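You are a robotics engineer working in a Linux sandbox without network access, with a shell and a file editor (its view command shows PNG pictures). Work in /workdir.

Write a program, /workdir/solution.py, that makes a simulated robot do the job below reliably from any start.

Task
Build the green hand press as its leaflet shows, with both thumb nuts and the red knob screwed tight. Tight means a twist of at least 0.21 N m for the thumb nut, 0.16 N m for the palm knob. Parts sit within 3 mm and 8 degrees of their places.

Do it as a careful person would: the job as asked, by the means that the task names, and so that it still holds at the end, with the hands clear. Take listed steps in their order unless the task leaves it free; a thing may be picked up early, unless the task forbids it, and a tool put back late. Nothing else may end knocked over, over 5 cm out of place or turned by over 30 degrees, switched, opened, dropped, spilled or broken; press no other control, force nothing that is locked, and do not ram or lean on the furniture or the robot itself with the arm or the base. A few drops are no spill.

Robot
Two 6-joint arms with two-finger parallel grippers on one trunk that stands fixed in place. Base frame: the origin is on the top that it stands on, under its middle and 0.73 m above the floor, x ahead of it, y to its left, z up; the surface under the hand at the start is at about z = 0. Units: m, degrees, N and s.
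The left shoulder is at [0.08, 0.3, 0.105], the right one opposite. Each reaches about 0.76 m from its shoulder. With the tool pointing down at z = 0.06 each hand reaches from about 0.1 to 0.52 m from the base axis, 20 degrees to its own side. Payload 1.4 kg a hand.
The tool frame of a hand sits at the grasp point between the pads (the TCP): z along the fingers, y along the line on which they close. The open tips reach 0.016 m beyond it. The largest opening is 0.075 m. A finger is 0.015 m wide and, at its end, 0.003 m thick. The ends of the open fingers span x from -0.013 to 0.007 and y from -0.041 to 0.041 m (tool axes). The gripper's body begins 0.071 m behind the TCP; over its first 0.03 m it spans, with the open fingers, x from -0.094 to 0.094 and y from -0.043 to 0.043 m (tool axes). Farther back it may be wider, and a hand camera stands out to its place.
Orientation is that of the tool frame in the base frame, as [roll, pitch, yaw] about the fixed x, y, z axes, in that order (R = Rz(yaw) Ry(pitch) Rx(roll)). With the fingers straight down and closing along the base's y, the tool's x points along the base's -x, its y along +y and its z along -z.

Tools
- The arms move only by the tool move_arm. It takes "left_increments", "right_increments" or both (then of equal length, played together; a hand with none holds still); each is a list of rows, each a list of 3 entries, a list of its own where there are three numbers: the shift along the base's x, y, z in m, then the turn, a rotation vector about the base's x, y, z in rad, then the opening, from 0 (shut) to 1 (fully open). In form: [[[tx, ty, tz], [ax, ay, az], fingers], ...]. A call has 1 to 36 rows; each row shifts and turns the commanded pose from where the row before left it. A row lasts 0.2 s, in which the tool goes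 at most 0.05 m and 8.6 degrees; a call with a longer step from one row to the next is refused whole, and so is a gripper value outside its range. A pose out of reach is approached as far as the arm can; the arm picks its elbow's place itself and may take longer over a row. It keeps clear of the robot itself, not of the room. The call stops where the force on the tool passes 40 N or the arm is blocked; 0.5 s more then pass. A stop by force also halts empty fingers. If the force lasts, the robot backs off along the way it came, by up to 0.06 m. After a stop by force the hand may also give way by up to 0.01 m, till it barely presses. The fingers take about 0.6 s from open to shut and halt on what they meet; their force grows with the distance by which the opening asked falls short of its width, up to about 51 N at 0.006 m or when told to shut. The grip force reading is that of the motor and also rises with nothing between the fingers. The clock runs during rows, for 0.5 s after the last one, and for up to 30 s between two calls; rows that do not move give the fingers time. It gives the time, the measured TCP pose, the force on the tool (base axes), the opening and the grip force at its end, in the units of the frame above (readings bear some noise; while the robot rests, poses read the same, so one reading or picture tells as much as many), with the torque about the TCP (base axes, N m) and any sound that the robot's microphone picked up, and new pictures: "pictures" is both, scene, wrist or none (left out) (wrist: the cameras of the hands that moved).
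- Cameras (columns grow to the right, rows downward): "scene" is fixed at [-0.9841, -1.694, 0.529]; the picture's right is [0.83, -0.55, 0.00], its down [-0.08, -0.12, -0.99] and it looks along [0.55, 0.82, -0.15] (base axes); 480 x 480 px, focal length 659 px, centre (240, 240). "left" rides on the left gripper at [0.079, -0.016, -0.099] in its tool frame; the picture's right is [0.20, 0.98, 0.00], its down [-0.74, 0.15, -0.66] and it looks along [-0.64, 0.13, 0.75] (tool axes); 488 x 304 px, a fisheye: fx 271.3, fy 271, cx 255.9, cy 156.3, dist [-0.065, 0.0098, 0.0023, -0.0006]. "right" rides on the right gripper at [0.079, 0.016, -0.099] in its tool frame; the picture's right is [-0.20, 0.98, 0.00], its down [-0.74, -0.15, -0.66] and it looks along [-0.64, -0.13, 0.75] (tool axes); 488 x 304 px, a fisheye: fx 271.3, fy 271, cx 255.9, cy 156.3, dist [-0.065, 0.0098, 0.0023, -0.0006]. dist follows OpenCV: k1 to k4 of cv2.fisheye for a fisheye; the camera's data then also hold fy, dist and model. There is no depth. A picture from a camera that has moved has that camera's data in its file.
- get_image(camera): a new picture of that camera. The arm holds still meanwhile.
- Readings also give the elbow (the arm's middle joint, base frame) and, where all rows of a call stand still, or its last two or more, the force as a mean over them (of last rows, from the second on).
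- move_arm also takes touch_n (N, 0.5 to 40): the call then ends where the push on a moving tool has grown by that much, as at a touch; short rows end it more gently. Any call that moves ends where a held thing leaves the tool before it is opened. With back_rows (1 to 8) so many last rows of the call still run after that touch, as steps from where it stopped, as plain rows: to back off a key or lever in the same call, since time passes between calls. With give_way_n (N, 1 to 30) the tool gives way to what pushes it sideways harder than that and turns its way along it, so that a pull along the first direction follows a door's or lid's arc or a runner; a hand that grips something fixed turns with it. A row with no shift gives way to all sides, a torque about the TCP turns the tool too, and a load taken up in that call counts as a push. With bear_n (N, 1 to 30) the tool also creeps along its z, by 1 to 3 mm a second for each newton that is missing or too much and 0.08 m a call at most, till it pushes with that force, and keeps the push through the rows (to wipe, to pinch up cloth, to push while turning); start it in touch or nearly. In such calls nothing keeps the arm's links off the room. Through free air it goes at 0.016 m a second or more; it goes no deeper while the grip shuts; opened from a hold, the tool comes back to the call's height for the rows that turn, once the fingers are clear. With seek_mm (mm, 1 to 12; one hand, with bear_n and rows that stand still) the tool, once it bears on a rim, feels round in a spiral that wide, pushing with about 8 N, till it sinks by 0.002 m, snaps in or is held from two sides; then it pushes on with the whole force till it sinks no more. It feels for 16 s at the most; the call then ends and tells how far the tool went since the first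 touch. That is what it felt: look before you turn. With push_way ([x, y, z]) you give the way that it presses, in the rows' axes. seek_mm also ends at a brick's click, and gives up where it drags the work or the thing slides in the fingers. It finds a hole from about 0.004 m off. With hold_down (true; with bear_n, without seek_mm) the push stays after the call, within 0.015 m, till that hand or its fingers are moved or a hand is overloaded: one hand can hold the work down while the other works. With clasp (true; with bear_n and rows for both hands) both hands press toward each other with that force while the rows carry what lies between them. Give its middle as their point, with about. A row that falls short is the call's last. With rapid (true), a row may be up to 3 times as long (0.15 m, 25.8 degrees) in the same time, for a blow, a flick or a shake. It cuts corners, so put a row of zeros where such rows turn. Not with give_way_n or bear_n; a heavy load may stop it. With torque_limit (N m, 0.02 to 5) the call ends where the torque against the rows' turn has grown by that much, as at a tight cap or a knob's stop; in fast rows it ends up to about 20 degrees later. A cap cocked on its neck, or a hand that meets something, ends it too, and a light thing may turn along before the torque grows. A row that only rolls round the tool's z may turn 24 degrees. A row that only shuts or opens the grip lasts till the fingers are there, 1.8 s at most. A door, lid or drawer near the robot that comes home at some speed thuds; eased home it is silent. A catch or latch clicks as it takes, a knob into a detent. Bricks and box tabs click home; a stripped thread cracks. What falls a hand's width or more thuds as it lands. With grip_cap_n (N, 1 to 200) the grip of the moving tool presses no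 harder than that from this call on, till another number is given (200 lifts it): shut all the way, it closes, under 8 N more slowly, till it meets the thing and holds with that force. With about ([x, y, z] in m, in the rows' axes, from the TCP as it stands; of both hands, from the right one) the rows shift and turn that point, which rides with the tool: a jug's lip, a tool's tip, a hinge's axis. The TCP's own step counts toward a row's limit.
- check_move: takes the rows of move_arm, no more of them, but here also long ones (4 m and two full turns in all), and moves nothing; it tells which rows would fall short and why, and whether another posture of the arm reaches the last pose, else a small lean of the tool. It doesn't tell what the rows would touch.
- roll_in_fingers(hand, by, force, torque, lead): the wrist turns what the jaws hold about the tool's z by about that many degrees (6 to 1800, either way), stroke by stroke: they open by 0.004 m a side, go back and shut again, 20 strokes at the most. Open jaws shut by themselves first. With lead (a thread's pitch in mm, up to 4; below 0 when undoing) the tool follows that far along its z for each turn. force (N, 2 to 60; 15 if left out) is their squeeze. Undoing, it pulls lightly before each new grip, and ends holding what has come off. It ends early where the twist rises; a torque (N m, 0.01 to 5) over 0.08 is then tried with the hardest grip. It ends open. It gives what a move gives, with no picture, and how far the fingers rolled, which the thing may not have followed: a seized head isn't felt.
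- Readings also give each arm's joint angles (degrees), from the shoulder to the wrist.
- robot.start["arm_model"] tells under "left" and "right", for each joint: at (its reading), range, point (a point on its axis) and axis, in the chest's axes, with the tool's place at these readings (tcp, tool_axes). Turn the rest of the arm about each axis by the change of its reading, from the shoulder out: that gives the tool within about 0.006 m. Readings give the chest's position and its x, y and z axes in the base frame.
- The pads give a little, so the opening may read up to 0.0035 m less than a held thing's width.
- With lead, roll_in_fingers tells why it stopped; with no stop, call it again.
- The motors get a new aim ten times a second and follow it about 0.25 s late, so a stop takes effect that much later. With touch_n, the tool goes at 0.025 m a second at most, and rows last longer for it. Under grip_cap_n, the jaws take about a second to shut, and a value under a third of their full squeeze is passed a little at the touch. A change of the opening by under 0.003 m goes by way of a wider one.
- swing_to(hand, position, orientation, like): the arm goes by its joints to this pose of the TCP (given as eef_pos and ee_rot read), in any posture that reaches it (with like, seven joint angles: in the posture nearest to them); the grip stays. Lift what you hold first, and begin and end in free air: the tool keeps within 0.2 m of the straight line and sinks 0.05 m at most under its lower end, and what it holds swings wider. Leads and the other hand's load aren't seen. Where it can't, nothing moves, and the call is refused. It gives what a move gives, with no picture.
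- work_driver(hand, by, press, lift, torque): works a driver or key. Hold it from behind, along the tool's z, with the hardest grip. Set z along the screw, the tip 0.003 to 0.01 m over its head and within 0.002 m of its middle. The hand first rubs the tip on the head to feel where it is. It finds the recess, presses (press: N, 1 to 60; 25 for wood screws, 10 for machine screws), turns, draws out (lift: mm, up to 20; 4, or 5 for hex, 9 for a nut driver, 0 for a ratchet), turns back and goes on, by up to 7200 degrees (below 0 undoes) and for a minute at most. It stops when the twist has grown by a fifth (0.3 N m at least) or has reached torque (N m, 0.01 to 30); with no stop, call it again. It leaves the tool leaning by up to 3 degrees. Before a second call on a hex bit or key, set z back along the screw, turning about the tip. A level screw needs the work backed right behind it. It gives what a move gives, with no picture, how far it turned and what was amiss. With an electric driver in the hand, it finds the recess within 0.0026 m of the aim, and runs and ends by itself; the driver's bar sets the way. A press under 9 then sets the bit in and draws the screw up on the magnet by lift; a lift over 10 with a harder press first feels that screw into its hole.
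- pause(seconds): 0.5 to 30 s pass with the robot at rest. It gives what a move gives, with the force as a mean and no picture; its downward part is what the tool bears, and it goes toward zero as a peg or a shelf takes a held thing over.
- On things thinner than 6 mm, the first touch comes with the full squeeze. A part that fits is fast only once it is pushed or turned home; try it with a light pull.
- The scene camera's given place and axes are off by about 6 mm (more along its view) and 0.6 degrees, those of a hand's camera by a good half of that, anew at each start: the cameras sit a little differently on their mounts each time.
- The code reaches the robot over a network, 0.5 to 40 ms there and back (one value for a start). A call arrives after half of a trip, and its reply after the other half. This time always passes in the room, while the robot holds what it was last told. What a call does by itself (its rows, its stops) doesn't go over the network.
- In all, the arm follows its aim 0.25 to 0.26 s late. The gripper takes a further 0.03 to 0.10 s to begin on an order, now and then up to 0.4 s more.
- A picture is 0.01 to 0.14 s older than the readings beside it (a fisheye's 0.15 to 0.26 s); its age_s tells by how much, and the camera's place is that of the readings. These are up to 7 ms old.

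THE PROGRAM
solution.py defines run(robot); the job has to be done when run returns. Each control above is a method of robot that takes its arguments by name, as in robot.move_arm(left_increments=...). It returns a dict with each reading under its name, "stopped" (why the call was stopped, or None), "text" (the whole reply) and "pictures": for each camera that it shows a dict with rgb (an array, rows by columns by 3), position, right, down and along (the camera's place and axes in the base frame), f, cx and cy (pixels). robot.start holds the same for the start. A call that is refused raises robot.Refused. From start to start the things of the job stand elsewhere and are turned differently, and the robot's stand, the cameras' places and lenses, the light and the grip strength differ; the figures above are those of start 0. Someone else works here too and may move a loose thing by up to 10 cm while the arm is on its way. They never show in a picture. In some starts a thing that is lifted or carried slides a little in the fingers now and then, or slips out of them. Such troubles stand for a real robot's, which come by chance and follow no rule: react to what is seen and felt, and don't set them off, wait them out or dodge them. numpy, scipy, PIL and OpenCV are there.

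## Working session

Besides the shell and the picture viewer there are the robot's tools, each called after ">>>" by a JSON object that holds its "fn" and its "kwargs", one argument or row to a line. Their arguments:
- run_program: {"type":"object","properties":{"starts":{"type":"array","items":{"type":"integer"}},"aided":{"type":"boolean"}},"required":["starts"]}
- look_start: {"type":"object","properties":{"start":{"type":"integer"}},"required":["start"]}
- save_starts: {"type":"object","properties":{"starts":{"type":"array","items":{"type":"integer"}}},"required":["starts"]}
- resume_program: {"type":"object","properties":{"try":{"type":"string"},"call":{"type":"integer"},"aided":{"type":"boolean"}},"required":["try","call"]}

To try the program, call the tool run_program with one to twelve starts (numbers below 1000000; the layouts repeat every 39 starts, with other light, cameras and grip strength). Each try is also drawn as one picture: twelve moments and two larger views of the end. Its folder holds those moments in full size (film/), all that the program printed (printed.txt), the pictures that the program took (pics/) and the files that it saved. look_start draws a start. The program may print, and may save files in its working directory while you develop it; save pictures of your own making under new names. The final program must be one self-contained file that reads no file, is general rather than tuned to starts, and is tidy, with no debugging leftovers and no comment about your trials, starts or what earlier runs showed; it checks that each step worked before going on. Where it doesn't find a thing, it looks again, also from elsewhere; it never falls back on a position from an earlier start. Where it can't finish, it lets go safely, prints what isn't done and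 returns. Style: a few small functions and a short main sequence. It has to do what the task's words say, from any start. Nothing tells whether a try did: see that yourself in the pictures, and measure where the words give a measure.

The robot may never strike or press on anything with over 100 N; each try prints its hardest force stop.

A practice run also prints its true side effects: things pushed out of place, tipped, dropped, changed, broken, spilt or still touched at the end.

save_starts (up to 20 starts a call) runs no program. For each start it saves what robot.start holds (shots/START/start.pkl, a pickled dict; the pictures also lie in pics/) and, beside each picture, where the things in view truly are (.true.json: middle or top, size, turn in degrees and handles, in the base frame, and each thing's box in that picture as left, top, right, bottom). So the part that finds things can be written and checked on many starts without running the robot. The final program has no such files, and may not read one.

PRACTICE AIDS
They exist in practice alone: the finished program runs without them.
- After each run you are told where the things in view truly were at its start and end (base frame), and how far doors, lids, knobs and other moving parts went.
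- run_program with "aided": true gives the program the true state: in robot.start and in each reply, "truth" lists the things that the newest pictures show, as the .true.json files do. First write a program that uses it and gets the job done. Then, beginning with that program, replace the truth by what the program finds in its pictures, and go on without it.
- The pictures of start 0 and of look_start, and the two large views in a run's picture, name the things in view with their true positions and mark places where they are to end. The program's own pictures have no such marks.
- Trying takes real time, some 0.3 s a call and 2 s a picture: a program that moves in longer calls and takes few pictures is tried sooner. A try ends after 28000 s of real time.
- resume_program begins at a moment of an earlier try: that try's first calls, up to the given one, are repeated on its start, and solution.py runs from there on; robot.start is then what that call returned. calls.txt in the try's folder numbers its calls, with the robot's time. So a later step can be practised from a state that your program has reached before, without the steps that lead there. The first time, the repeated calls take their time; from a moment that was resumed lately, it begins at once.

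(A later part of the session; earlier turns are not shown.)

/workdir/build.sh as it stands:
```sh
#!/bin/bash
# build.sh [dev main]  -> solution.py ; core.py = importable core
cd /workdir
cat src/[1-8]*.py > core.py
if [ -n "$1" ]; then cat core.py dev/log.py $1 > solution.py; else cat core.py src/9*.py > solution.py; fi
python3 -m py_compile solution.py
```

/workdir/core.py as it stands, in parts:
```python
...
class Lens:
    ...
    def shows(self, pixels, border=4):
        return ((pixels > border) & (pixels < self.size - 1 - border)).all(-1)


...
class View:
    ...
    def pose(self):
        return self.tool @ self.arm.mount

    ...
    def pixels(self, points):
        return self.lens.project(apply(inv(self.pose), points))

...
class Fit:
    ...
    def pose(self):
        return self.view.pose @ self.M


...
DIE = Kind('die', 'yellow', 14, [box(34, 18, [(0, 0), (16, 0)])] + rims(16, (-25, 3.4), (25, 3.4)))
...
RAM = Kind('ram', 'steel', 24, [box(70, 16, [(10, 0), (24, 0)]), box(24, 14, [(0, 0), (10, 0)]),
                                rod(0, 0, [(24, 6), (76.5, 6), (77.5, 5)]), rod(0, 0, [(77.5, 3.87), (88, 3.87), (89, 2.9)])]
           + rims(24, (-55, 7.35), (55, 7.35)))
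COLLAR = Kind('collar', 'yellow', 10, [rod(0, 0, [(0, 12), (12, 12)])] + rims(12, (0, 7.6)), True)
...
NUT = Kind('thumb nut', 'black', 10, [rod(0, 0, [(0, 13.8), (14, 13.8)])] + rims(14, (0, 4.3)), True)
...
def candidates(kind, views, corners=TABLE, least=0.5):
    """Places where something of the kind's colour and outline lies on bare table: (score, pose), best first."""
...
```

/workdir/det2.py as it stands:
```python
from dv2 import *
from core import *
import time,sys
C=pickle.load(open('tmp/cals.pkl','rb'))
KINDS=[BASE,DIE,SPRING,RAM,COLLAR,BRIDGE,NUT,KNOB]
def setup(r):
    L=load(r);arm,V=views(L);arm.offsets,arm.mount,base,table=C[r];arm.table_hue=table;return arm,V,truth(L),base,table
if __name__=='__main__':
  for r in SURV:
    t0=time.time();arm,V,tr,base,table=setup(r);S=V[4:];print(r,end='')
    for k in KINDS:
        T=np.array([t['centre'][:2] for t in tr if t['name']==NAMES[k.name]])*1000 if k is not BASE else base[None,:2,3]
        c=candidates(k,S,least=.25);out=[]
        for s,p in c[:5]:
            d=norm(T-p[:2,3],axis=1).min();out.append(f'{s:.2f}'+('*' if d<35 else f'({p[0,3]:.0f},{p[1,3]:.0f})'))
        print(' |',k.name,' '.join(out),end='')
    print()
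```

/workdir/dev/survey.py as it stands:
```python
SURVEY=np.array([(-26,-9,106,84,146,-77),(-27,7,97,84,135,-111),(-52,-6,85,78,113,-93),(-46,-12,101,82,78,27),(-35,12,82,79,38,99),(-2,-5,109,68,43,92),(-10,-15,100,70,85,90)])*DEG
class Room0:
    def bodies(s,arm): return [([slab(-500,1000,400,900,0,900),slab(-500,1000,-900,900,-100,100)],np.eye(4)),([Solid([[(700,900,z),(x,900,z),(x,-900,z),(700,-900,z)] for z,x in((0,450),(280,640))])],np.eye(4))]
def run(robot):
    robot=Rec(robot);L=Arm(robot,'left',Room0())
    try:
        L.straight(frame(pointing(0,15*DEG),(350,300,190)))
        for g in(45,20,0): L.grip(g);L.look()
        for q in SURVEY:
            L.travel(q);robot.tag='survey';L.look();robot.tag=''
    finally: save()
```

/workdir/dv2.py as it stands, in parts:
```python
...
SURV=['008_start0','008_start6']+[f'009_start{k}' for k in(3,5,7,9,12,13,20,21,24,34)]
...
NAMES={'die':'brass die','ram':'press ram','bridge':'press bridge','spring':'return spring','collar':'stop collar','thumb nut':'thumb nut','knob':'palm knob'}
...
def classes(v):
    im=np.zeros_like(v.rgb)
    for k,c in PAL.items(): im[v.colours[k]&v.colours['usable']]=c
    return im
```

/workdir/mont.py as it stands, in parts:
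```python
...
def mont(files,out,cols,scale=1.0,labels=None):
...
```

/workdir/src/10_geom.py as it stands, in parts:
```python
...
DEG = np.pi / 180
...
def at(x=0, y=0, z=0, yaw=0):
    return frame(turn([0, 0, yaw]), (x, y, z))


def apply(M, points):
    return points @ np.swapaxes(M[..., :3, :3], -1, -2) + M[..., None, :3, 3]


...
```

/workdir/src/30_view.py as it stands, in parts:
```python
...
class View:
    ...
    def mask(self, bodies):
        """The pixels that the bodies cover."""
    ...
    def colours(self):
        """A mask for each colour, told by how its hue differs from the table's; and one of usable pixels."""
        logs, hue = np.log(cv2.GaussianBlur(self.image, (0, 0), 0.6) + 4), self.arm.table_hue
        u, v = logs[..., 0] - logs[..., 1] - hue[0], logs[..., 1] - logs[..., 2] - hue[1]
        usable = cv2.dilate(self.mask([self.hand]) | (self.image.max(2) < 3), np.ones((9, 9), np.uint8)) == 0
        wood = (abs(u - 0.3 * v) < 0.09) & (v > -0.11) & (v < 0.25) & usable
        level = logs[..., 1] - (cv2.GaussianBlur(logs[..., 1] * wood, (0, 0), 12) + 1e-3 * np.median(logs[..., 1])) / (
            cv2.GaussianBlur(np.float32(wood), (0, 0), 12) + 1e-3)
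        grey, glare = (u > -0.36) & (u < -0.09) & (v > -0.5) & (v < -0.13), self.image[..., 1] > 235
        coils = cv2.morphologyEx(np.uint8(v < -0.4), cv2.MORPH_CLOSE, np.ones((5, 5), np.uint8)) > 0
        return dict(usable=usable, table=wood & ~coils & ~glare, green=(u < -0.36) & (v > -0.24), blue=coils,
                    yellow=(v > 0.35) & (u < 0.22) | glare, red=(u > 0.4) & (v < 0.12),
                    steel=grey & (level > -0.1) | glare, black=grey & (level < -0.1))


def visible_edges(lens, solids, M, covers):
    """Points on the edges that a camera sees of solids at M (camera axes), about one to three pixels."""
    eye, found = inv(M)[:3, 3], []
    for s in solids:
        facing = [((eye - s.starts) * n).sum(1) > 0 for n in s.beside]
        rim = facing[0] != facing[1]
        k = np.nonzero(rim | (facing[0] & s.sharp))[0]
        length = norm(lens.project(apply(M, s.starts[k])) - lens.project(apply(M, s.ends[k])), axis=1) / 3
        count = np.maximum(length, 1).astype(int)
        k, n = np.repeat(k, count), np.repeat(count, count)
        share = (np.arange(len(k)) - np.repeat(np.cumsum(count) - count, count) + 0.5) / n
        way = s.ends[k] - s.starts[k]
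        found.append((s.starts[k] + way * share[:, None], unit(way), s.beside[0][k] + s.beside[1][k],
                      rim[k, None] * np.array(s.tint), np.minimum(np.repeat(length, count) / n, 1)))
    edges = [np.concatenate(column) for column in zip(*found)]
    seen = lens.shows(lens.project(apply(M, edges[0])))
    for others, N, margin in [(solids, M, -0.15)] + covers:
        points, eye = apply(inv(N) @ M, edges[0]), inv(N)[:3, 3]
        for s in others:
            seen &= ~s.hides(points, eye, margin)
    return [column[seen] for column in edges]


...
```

View /workdir/tmp/a.png

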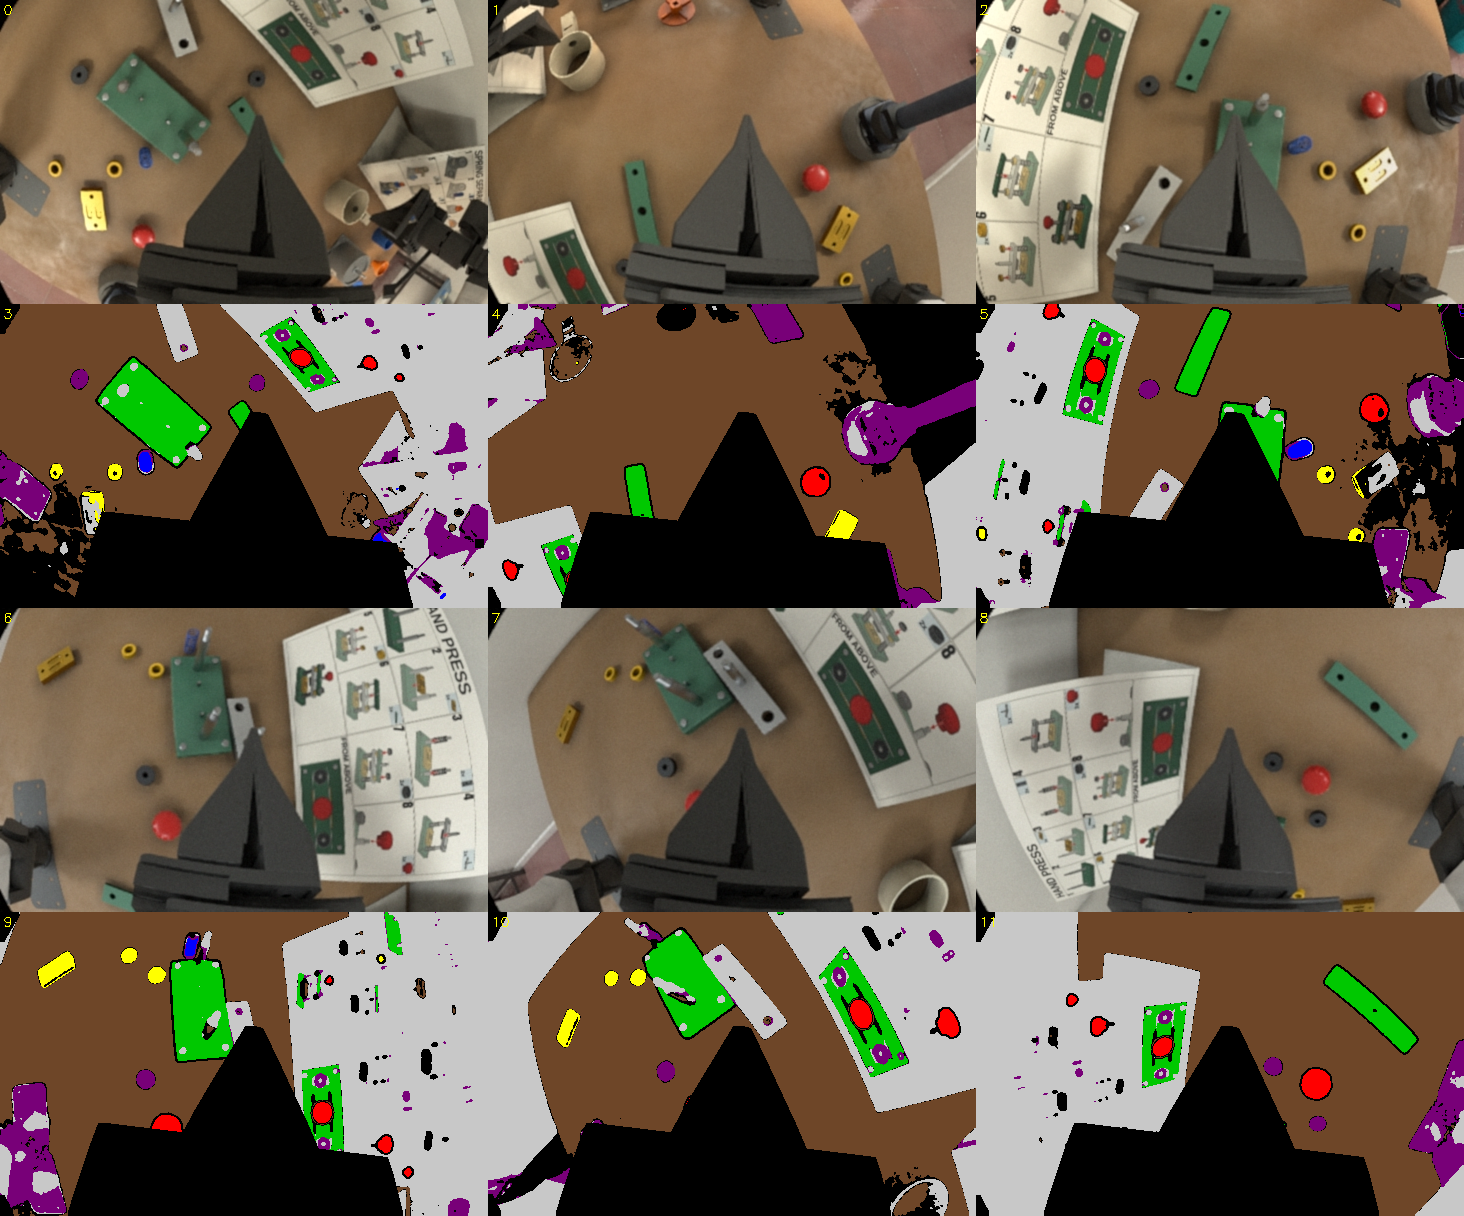

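```bash
cd /workdir; export OMP_NUM_THREADS=1; cat > a.py <<'E'
from det2 import *
W=np.full((3*420,2*800,3),255,np.uint8)
cols={'table':(40,70,110),'die':(0,200,255),'drum':(200,0,200),'ram':(150,150,150),'wall':(255,150,0),'nut':(0,0,0),'collar':(0,180,0)}
rng=np.random.default_rng(0);D={k:[] for k in cols}
for r in SURV:
    arm,V,tr,base,table=setup(r);S=V[4:]
    pts={k:[] for k in cols}
    for k,n in((DIE,'die'),(RAM,'ram'),(NUT,'nut'),(COLLAR,'collar')):
        c=candidates(k,S,least=.6)
        if c: p=c[0][1]
        else:
            t=[t for t in tr if t['name']==NAMES[k.name]][0];p=at(*np.array(t['centre'][:2])*1000,0,t['yaw']*DEG)
        loc={'die':np.c_[rng.uniform(-18,18,30),rng.uniform(-11,11,30),np.full(30,16)],'ram':np.c_[rng.uniform(15,42,30)*rng.choice([-1,1],30),rng.uniform(-9,9,30),np.full(30,24)]}.get(n)
        if loc is None: a=rng.uniform(0,7,10);loc=np.c_[9*np.cos(a),9*np.sin(a),np.full(10,12)]
        pts[n]=apply(p,loc)
    d=[t for t in tr if t['name']=='separator drum'];dy=d[0]['centre'][1]*1000 if d else None
    pts['drum']=np.array(d[0]['centre'])*1000+[0,25,0]+rng.uniform(-15,15,(30,3)) if d else np.zeros((0,3))
    pts['wall']=np.c_[rng.uniform(100,450,30),np.full(30,dy+754),rng.uniform(15,60,30)] if d else np.zeros((0,3))
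    P=np.c_[rng.uniform(110,440,200),rng.uniform(-100,420,200),np.zeros(200)]
    T=np.array([t['centre'][:2] for t in tr]+[base[:2,3]/1000])*1000
    pts['table']=P[norm(P[:,None,:2]-T,axis=2).min(1)>90]
    for v in S:
        logs=np.log(cv2.GaussianBlur(v.image,(0,0),.6)+4);c=v.colours
        F=np.dstack([logs[...,0]-logs[...,1]-table[0],logs[...,1]-logs[...,2]-table[1],logs[...,1]-np.median(logs[...,1][c['table']])])
        for k,p in pts.items():
            if not len(p): continue
            uv=v.pixels(p);ok=v.lens.shows(uv)&(norm(p-v.pose[:3,3],axis=1)<520);uv=uv[ok].astype(int);uv=uv[c['usable'][uv[:,1],uv[:,0]]]
            D[k]+=list(F[uv[:,1],uv[:,0]])
W=np.full((700,1500,3),255,np.uint8)
for k in cols:
    for u,v,l in D[k]:
        cv2.circle(W,(int(330+v*300),int(400-l*280)),1,cols[k],-1);cv2.circle(W,(int(1200+u*600),int(450-v*300)),1,cols[k],-1)
for t in np.arange(-1,1.3,.2):
    cv2.putText(W,f'{t:.1f}',(int(330+t*300)-10,690),0,.35,(0,0,0));cv2.putText(W,f'{t:.1f}',(0,int(400-t*280)),0,.35,(0,0,0));cv2.putText(W,f'{t:.1f}',(780,int(450-t*300)),0,.35,(0,0,0))
    if abs(t)<.7: cv2.putText(W,f'{t:.1f}',(int(1200+t*600)-10,690),0,.35,(0,0,0))
for i,k in enumerate(cols): cv2.putText(W,k,(40,20+16*i),0,.5,cols[k])
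cv2.imwrite('tmp/a.png',W)
E
python3 a.py | cut -c1-400
```

```text
(no output)
```

View /workdir/tmp/a.png

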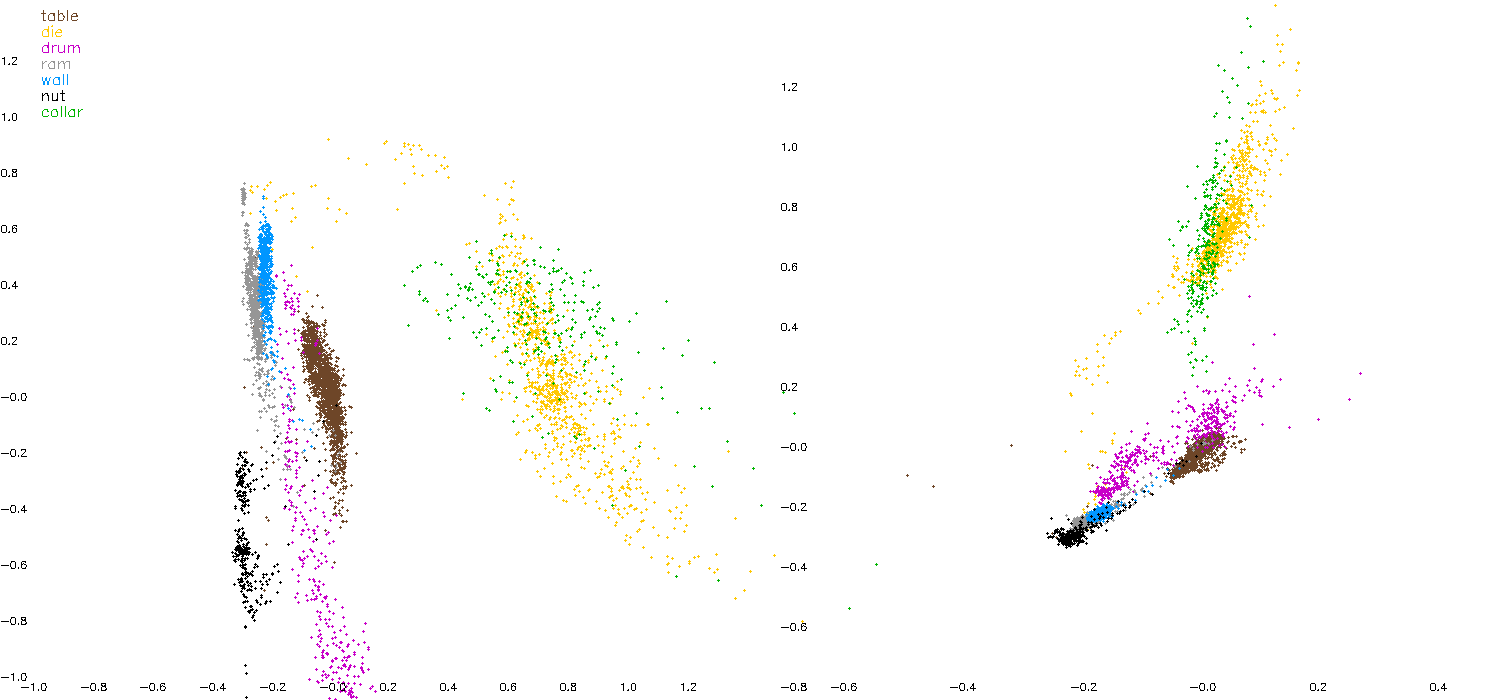

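```bash
cd /workdir; export OMP_NUM_THREADS=1; python3 - <<'E'
s=open('src/30_view.py').read()
a=s.index("        logs, hue = np.log");b=s.index("def visible_edges")
s=s[:a]+'''        logs = np.log(cv2.GaussianBlur(self.image, (0, 0), 0.7) + 4)
        red, warm = np.moveaxis(-np.diff(logs) - self.arm.table_hue, -1, 0)
        yellow = warm - 1.35 * red
        usable = cv2.dilate(self.mask([self.hand]) | (self.image.max(2) < 3), np.ones((9, 9), np.uint8)) == 0
        wood = np.float32((yellow > -0.14) & (yellow < 0.07) & (abs(warm) < 0.15) & usable)
        light = logs[..., 1] - (cv2.blur(logs[..., 1] * wood, (61, 61)) + 1e-3 * np.median(logs[..., 1])) / (
            cv2.blur(wood, (61, 61)) + 1e-3)
        grey = (abs(yellow) < 0.15) & (warm > -0.45) & (warm < -0.15)
        coils = cv2.morphologyEx(np.uint8((warm < -0.38) & (yellow < 0.2)), cv2.MORPH_CLOSE, np.ones((5, 5), np.uint8)) > 0
        return dict(usable=usable, table=(wood > 0) & ~coils & (light > -0.6) & (light < 0.4), blue=coils,
                    yellow=(abs(red) < 0.26) & (yellow > np.where(light > 0.5, 0.02, 0.35)),
                    green=(red < -0.3) & (yellow > 0.3), red=(red > 0.35) & (warm < 0.12),
                    steel=grey & (light > -0.1), black=grey & (light < -0.1))


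'''+s[b:]
open('src/30_view.py','w').write(s)
E
./build.sh dev/survey.py; python3 det2.py; cat > a.py <<'E'
from det2 import *
ims=[]
for r,js in [('009_start9',(2,5)),('008_start6',(0,1)),('009_start13',(1,2)),('009_start5',(1,3)),('009_start24',(0,2)),('009_start34',(0,3))]:
    arm,V,tr,base,table=setup(r)
    for j in js: ims+=[V[4+j].rgb[:,:,::-1],classes(V[4+j])]
mont(ims,'tmp/a.png',4,.8)
E
python3 a.py
```

```text
008_start0 | base 0.79* | die 0.81* | spring 0.76(388,355) 0.61* 0.57* | ram 0.87* 0.43(575,-8) 0.30(575,388) 0.27(732,-108) 0.26(652,-205) | collar 0.89* 0.89* | bridge 0.88* 0.30(390,230) 0.30(332,222) 0.28(390,142) 0.28(335,122) | thumb nut 0.98* 0.82* 0.48(-8,348) 0.34(102,210) 0.34(100,-208) | knob 0.85*
008_start6 | base 0.67* | die 0.66* 0.56(462,-25) 0.44(492,52) 0.36(475,210) 0.29(542,55) | spring 0.25* | ram 0.61* 0.45(725,125) 0.36(502,572) 0.33(335,-202) 0.32(530,35) | collar 0.71* 0.67* 0.30(488,78) | bridge 0.86* | thumb nut 0.64* 0.50* 0.35(78,200) 0.33(78,380) 0.31(68,-228) | knob 0.68*
009_start3 | base 0.81* | die 0.87* 0.41(552,-32) 0.28(565,358) | spring 0.66* 0.58* | ram 0.92* 0.41(562,-38) 0.40(658,-208) 0.38(550,325) 0.30(708,-245) | collar 0.86* 0.79* | bridge 0.80* 0.31(385,222) 0.27(385,135) 0.25(355,242) | thumb nut 0.93* 0.91* 0.45(-2,285) 0.37(98,385) 0.35(98,205) | knob 0.79*
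009_start5 | base 0.77* | die 0.84* 0.26(512,285) | spring 0.67* 0.57* | ram 0.79* 0.53(640,-258) 0.40(558,-100) 0.36(505,262) 0.26(690,-310) | collar 0.86* 0.59* | bridge 0.93* 0.30(272,190) 0.29(378,172) 0.26(322,98) | thumb nut 0.83* 0.68* 0.38(95,208) 0.35(90,382) 0.33(95,325) | knob 0.83*
009_start7 | base 0.80* | die 0.93* 0.28(550,-12) 0.27(722,-90) 0.26(550,385) | spring 0.75* 0.72* | ram 0.85* 0.36(548,-10) 0.35(530,350) 0.33(698,-248) 0.30(735,-180) | collar 0.84* 0.80* | bridge 0.69* 0.34(372,208) 0.27(315,222) | thumb nut 0.90* 0.81* 0.35(35,210) 0.35(85,210) 0.32(85,392) | knob 0.96*
009_start9 | base 0.78* | die 0.75* 0.41(522,-58) 0.26(708,-158) | spring 0.73* 0.70* 0.61* | ram 0.92* 0.42(525,-58) 0.35(718,-245) 0.33(612,-252) 0.31(498,315) | collar 0.78* 0.76* | bridge 0.91* 0.33(332,108) 0.28(330,192) 0.25(302,90) | thumb nut 0.91* 0.91* 0.42(90,385) 0.38(95,212) 0.36(50,210) | knob 0.86*
009_start12 | base 0.79* | die 0.88* 0.43(478,-65) 0.31(492,-292) 0.27(618,-172) | spring 0.56* 0.52* 0.48* | ram 0.89* 0.36(485,-68) 0.35(595,-260) 0.33(458,305) 0.30(640,-302) | collar 0.84* 0.81* | bridge 0.77* 0.30(310,178) 0.30(252,172) | thumb nut 0.98* 0.95* 0.36(70,390) 0.34(78,212) 0.30(28,210) | knob 0.88*
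009_start13 | base 0.79* | die 0.97* 0.32(532,282) | spring 0.72* 0.43* | ram 0.84* 0.41(525,265) 0.37(532,-88) 0.35(630,-252) 0.31(685,-305) | collar 0.91* 0.87* | bridge 0.94* 0.33(362,170) | thumb nut 0.97* 0.93* 0.35(78,208) 0.32(75,385) 0.31(72,-210) | knob 0.90*
009_start20 | base 0.76* | die 0.89* 0.38(520,-58) 0.25(512,-288) | spring 0.70* 0.61* | ram 0.90* 0.42(522,-58) 0.35(495,310) 0.33(655,-280) 0.32(605,-248) | collar 0.85* 0.77* | bridge 0.67* 0.27(278,100) 0.25(332,190) 0.25(278,188) | thumb nut 0.93* 0.85* 0.41(98,215) 0.35(92,392) 0.31(50,212) | knob 0.88*
009_start21 | base 0.82* | die 0.93* 0.43(540,-58) 0.29(705,-160) 0.25(538,320) | spring 0.66* 0.63* | ram 0.91* 0.43(548,-60) 0.34(525,308) 0.27(695,-155) 0.26(675,-212) | collar 0.90* 0.50* 0.30(248,268) 0.26(228,215) | bridge 0.86* 0.31(382,155) 0.27(325,222) 0.25(358,242) | thumb nut 0.99* 0.93* 0.36(92,388) 0.33(92,-208) 0.33(95,210) | knob 0.94*
009_start24 | base 0.72* | die 0.85* 0.41(562,72) | spring 0.58* 0.54* 0.38* | ram 0.92* 0.38(578,70) 0.35(545,438) 0.29(308,-270) | collar 0.83* 0.77* 0.28(485,-245) | bridge 0.83* 0.29(388,255) | thumb nut 0.99* 0.94* 0.32(98,210) 0.32(98,392) 0.31(95,-208) | knob 0.93*
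009_start34 | base 0.75* | die 0.82* 0.43(468,-122) 0.34(558,190) 0.31(430,535) 0.29(422,-22) | spring 0.66* 0.48* 0.28* | ram 0.94* 0.46(720,78) 0.46(522,688) 0.41(562,188) 0.38(338,-288) | collar 0.65* 0.63* | bridge 0.93* 0.32(370,428) 0.28(335,450) | thumb nut 0.94* 0.75* 0.39(88,210) 0.38(85,388) | knob 0.70*
```

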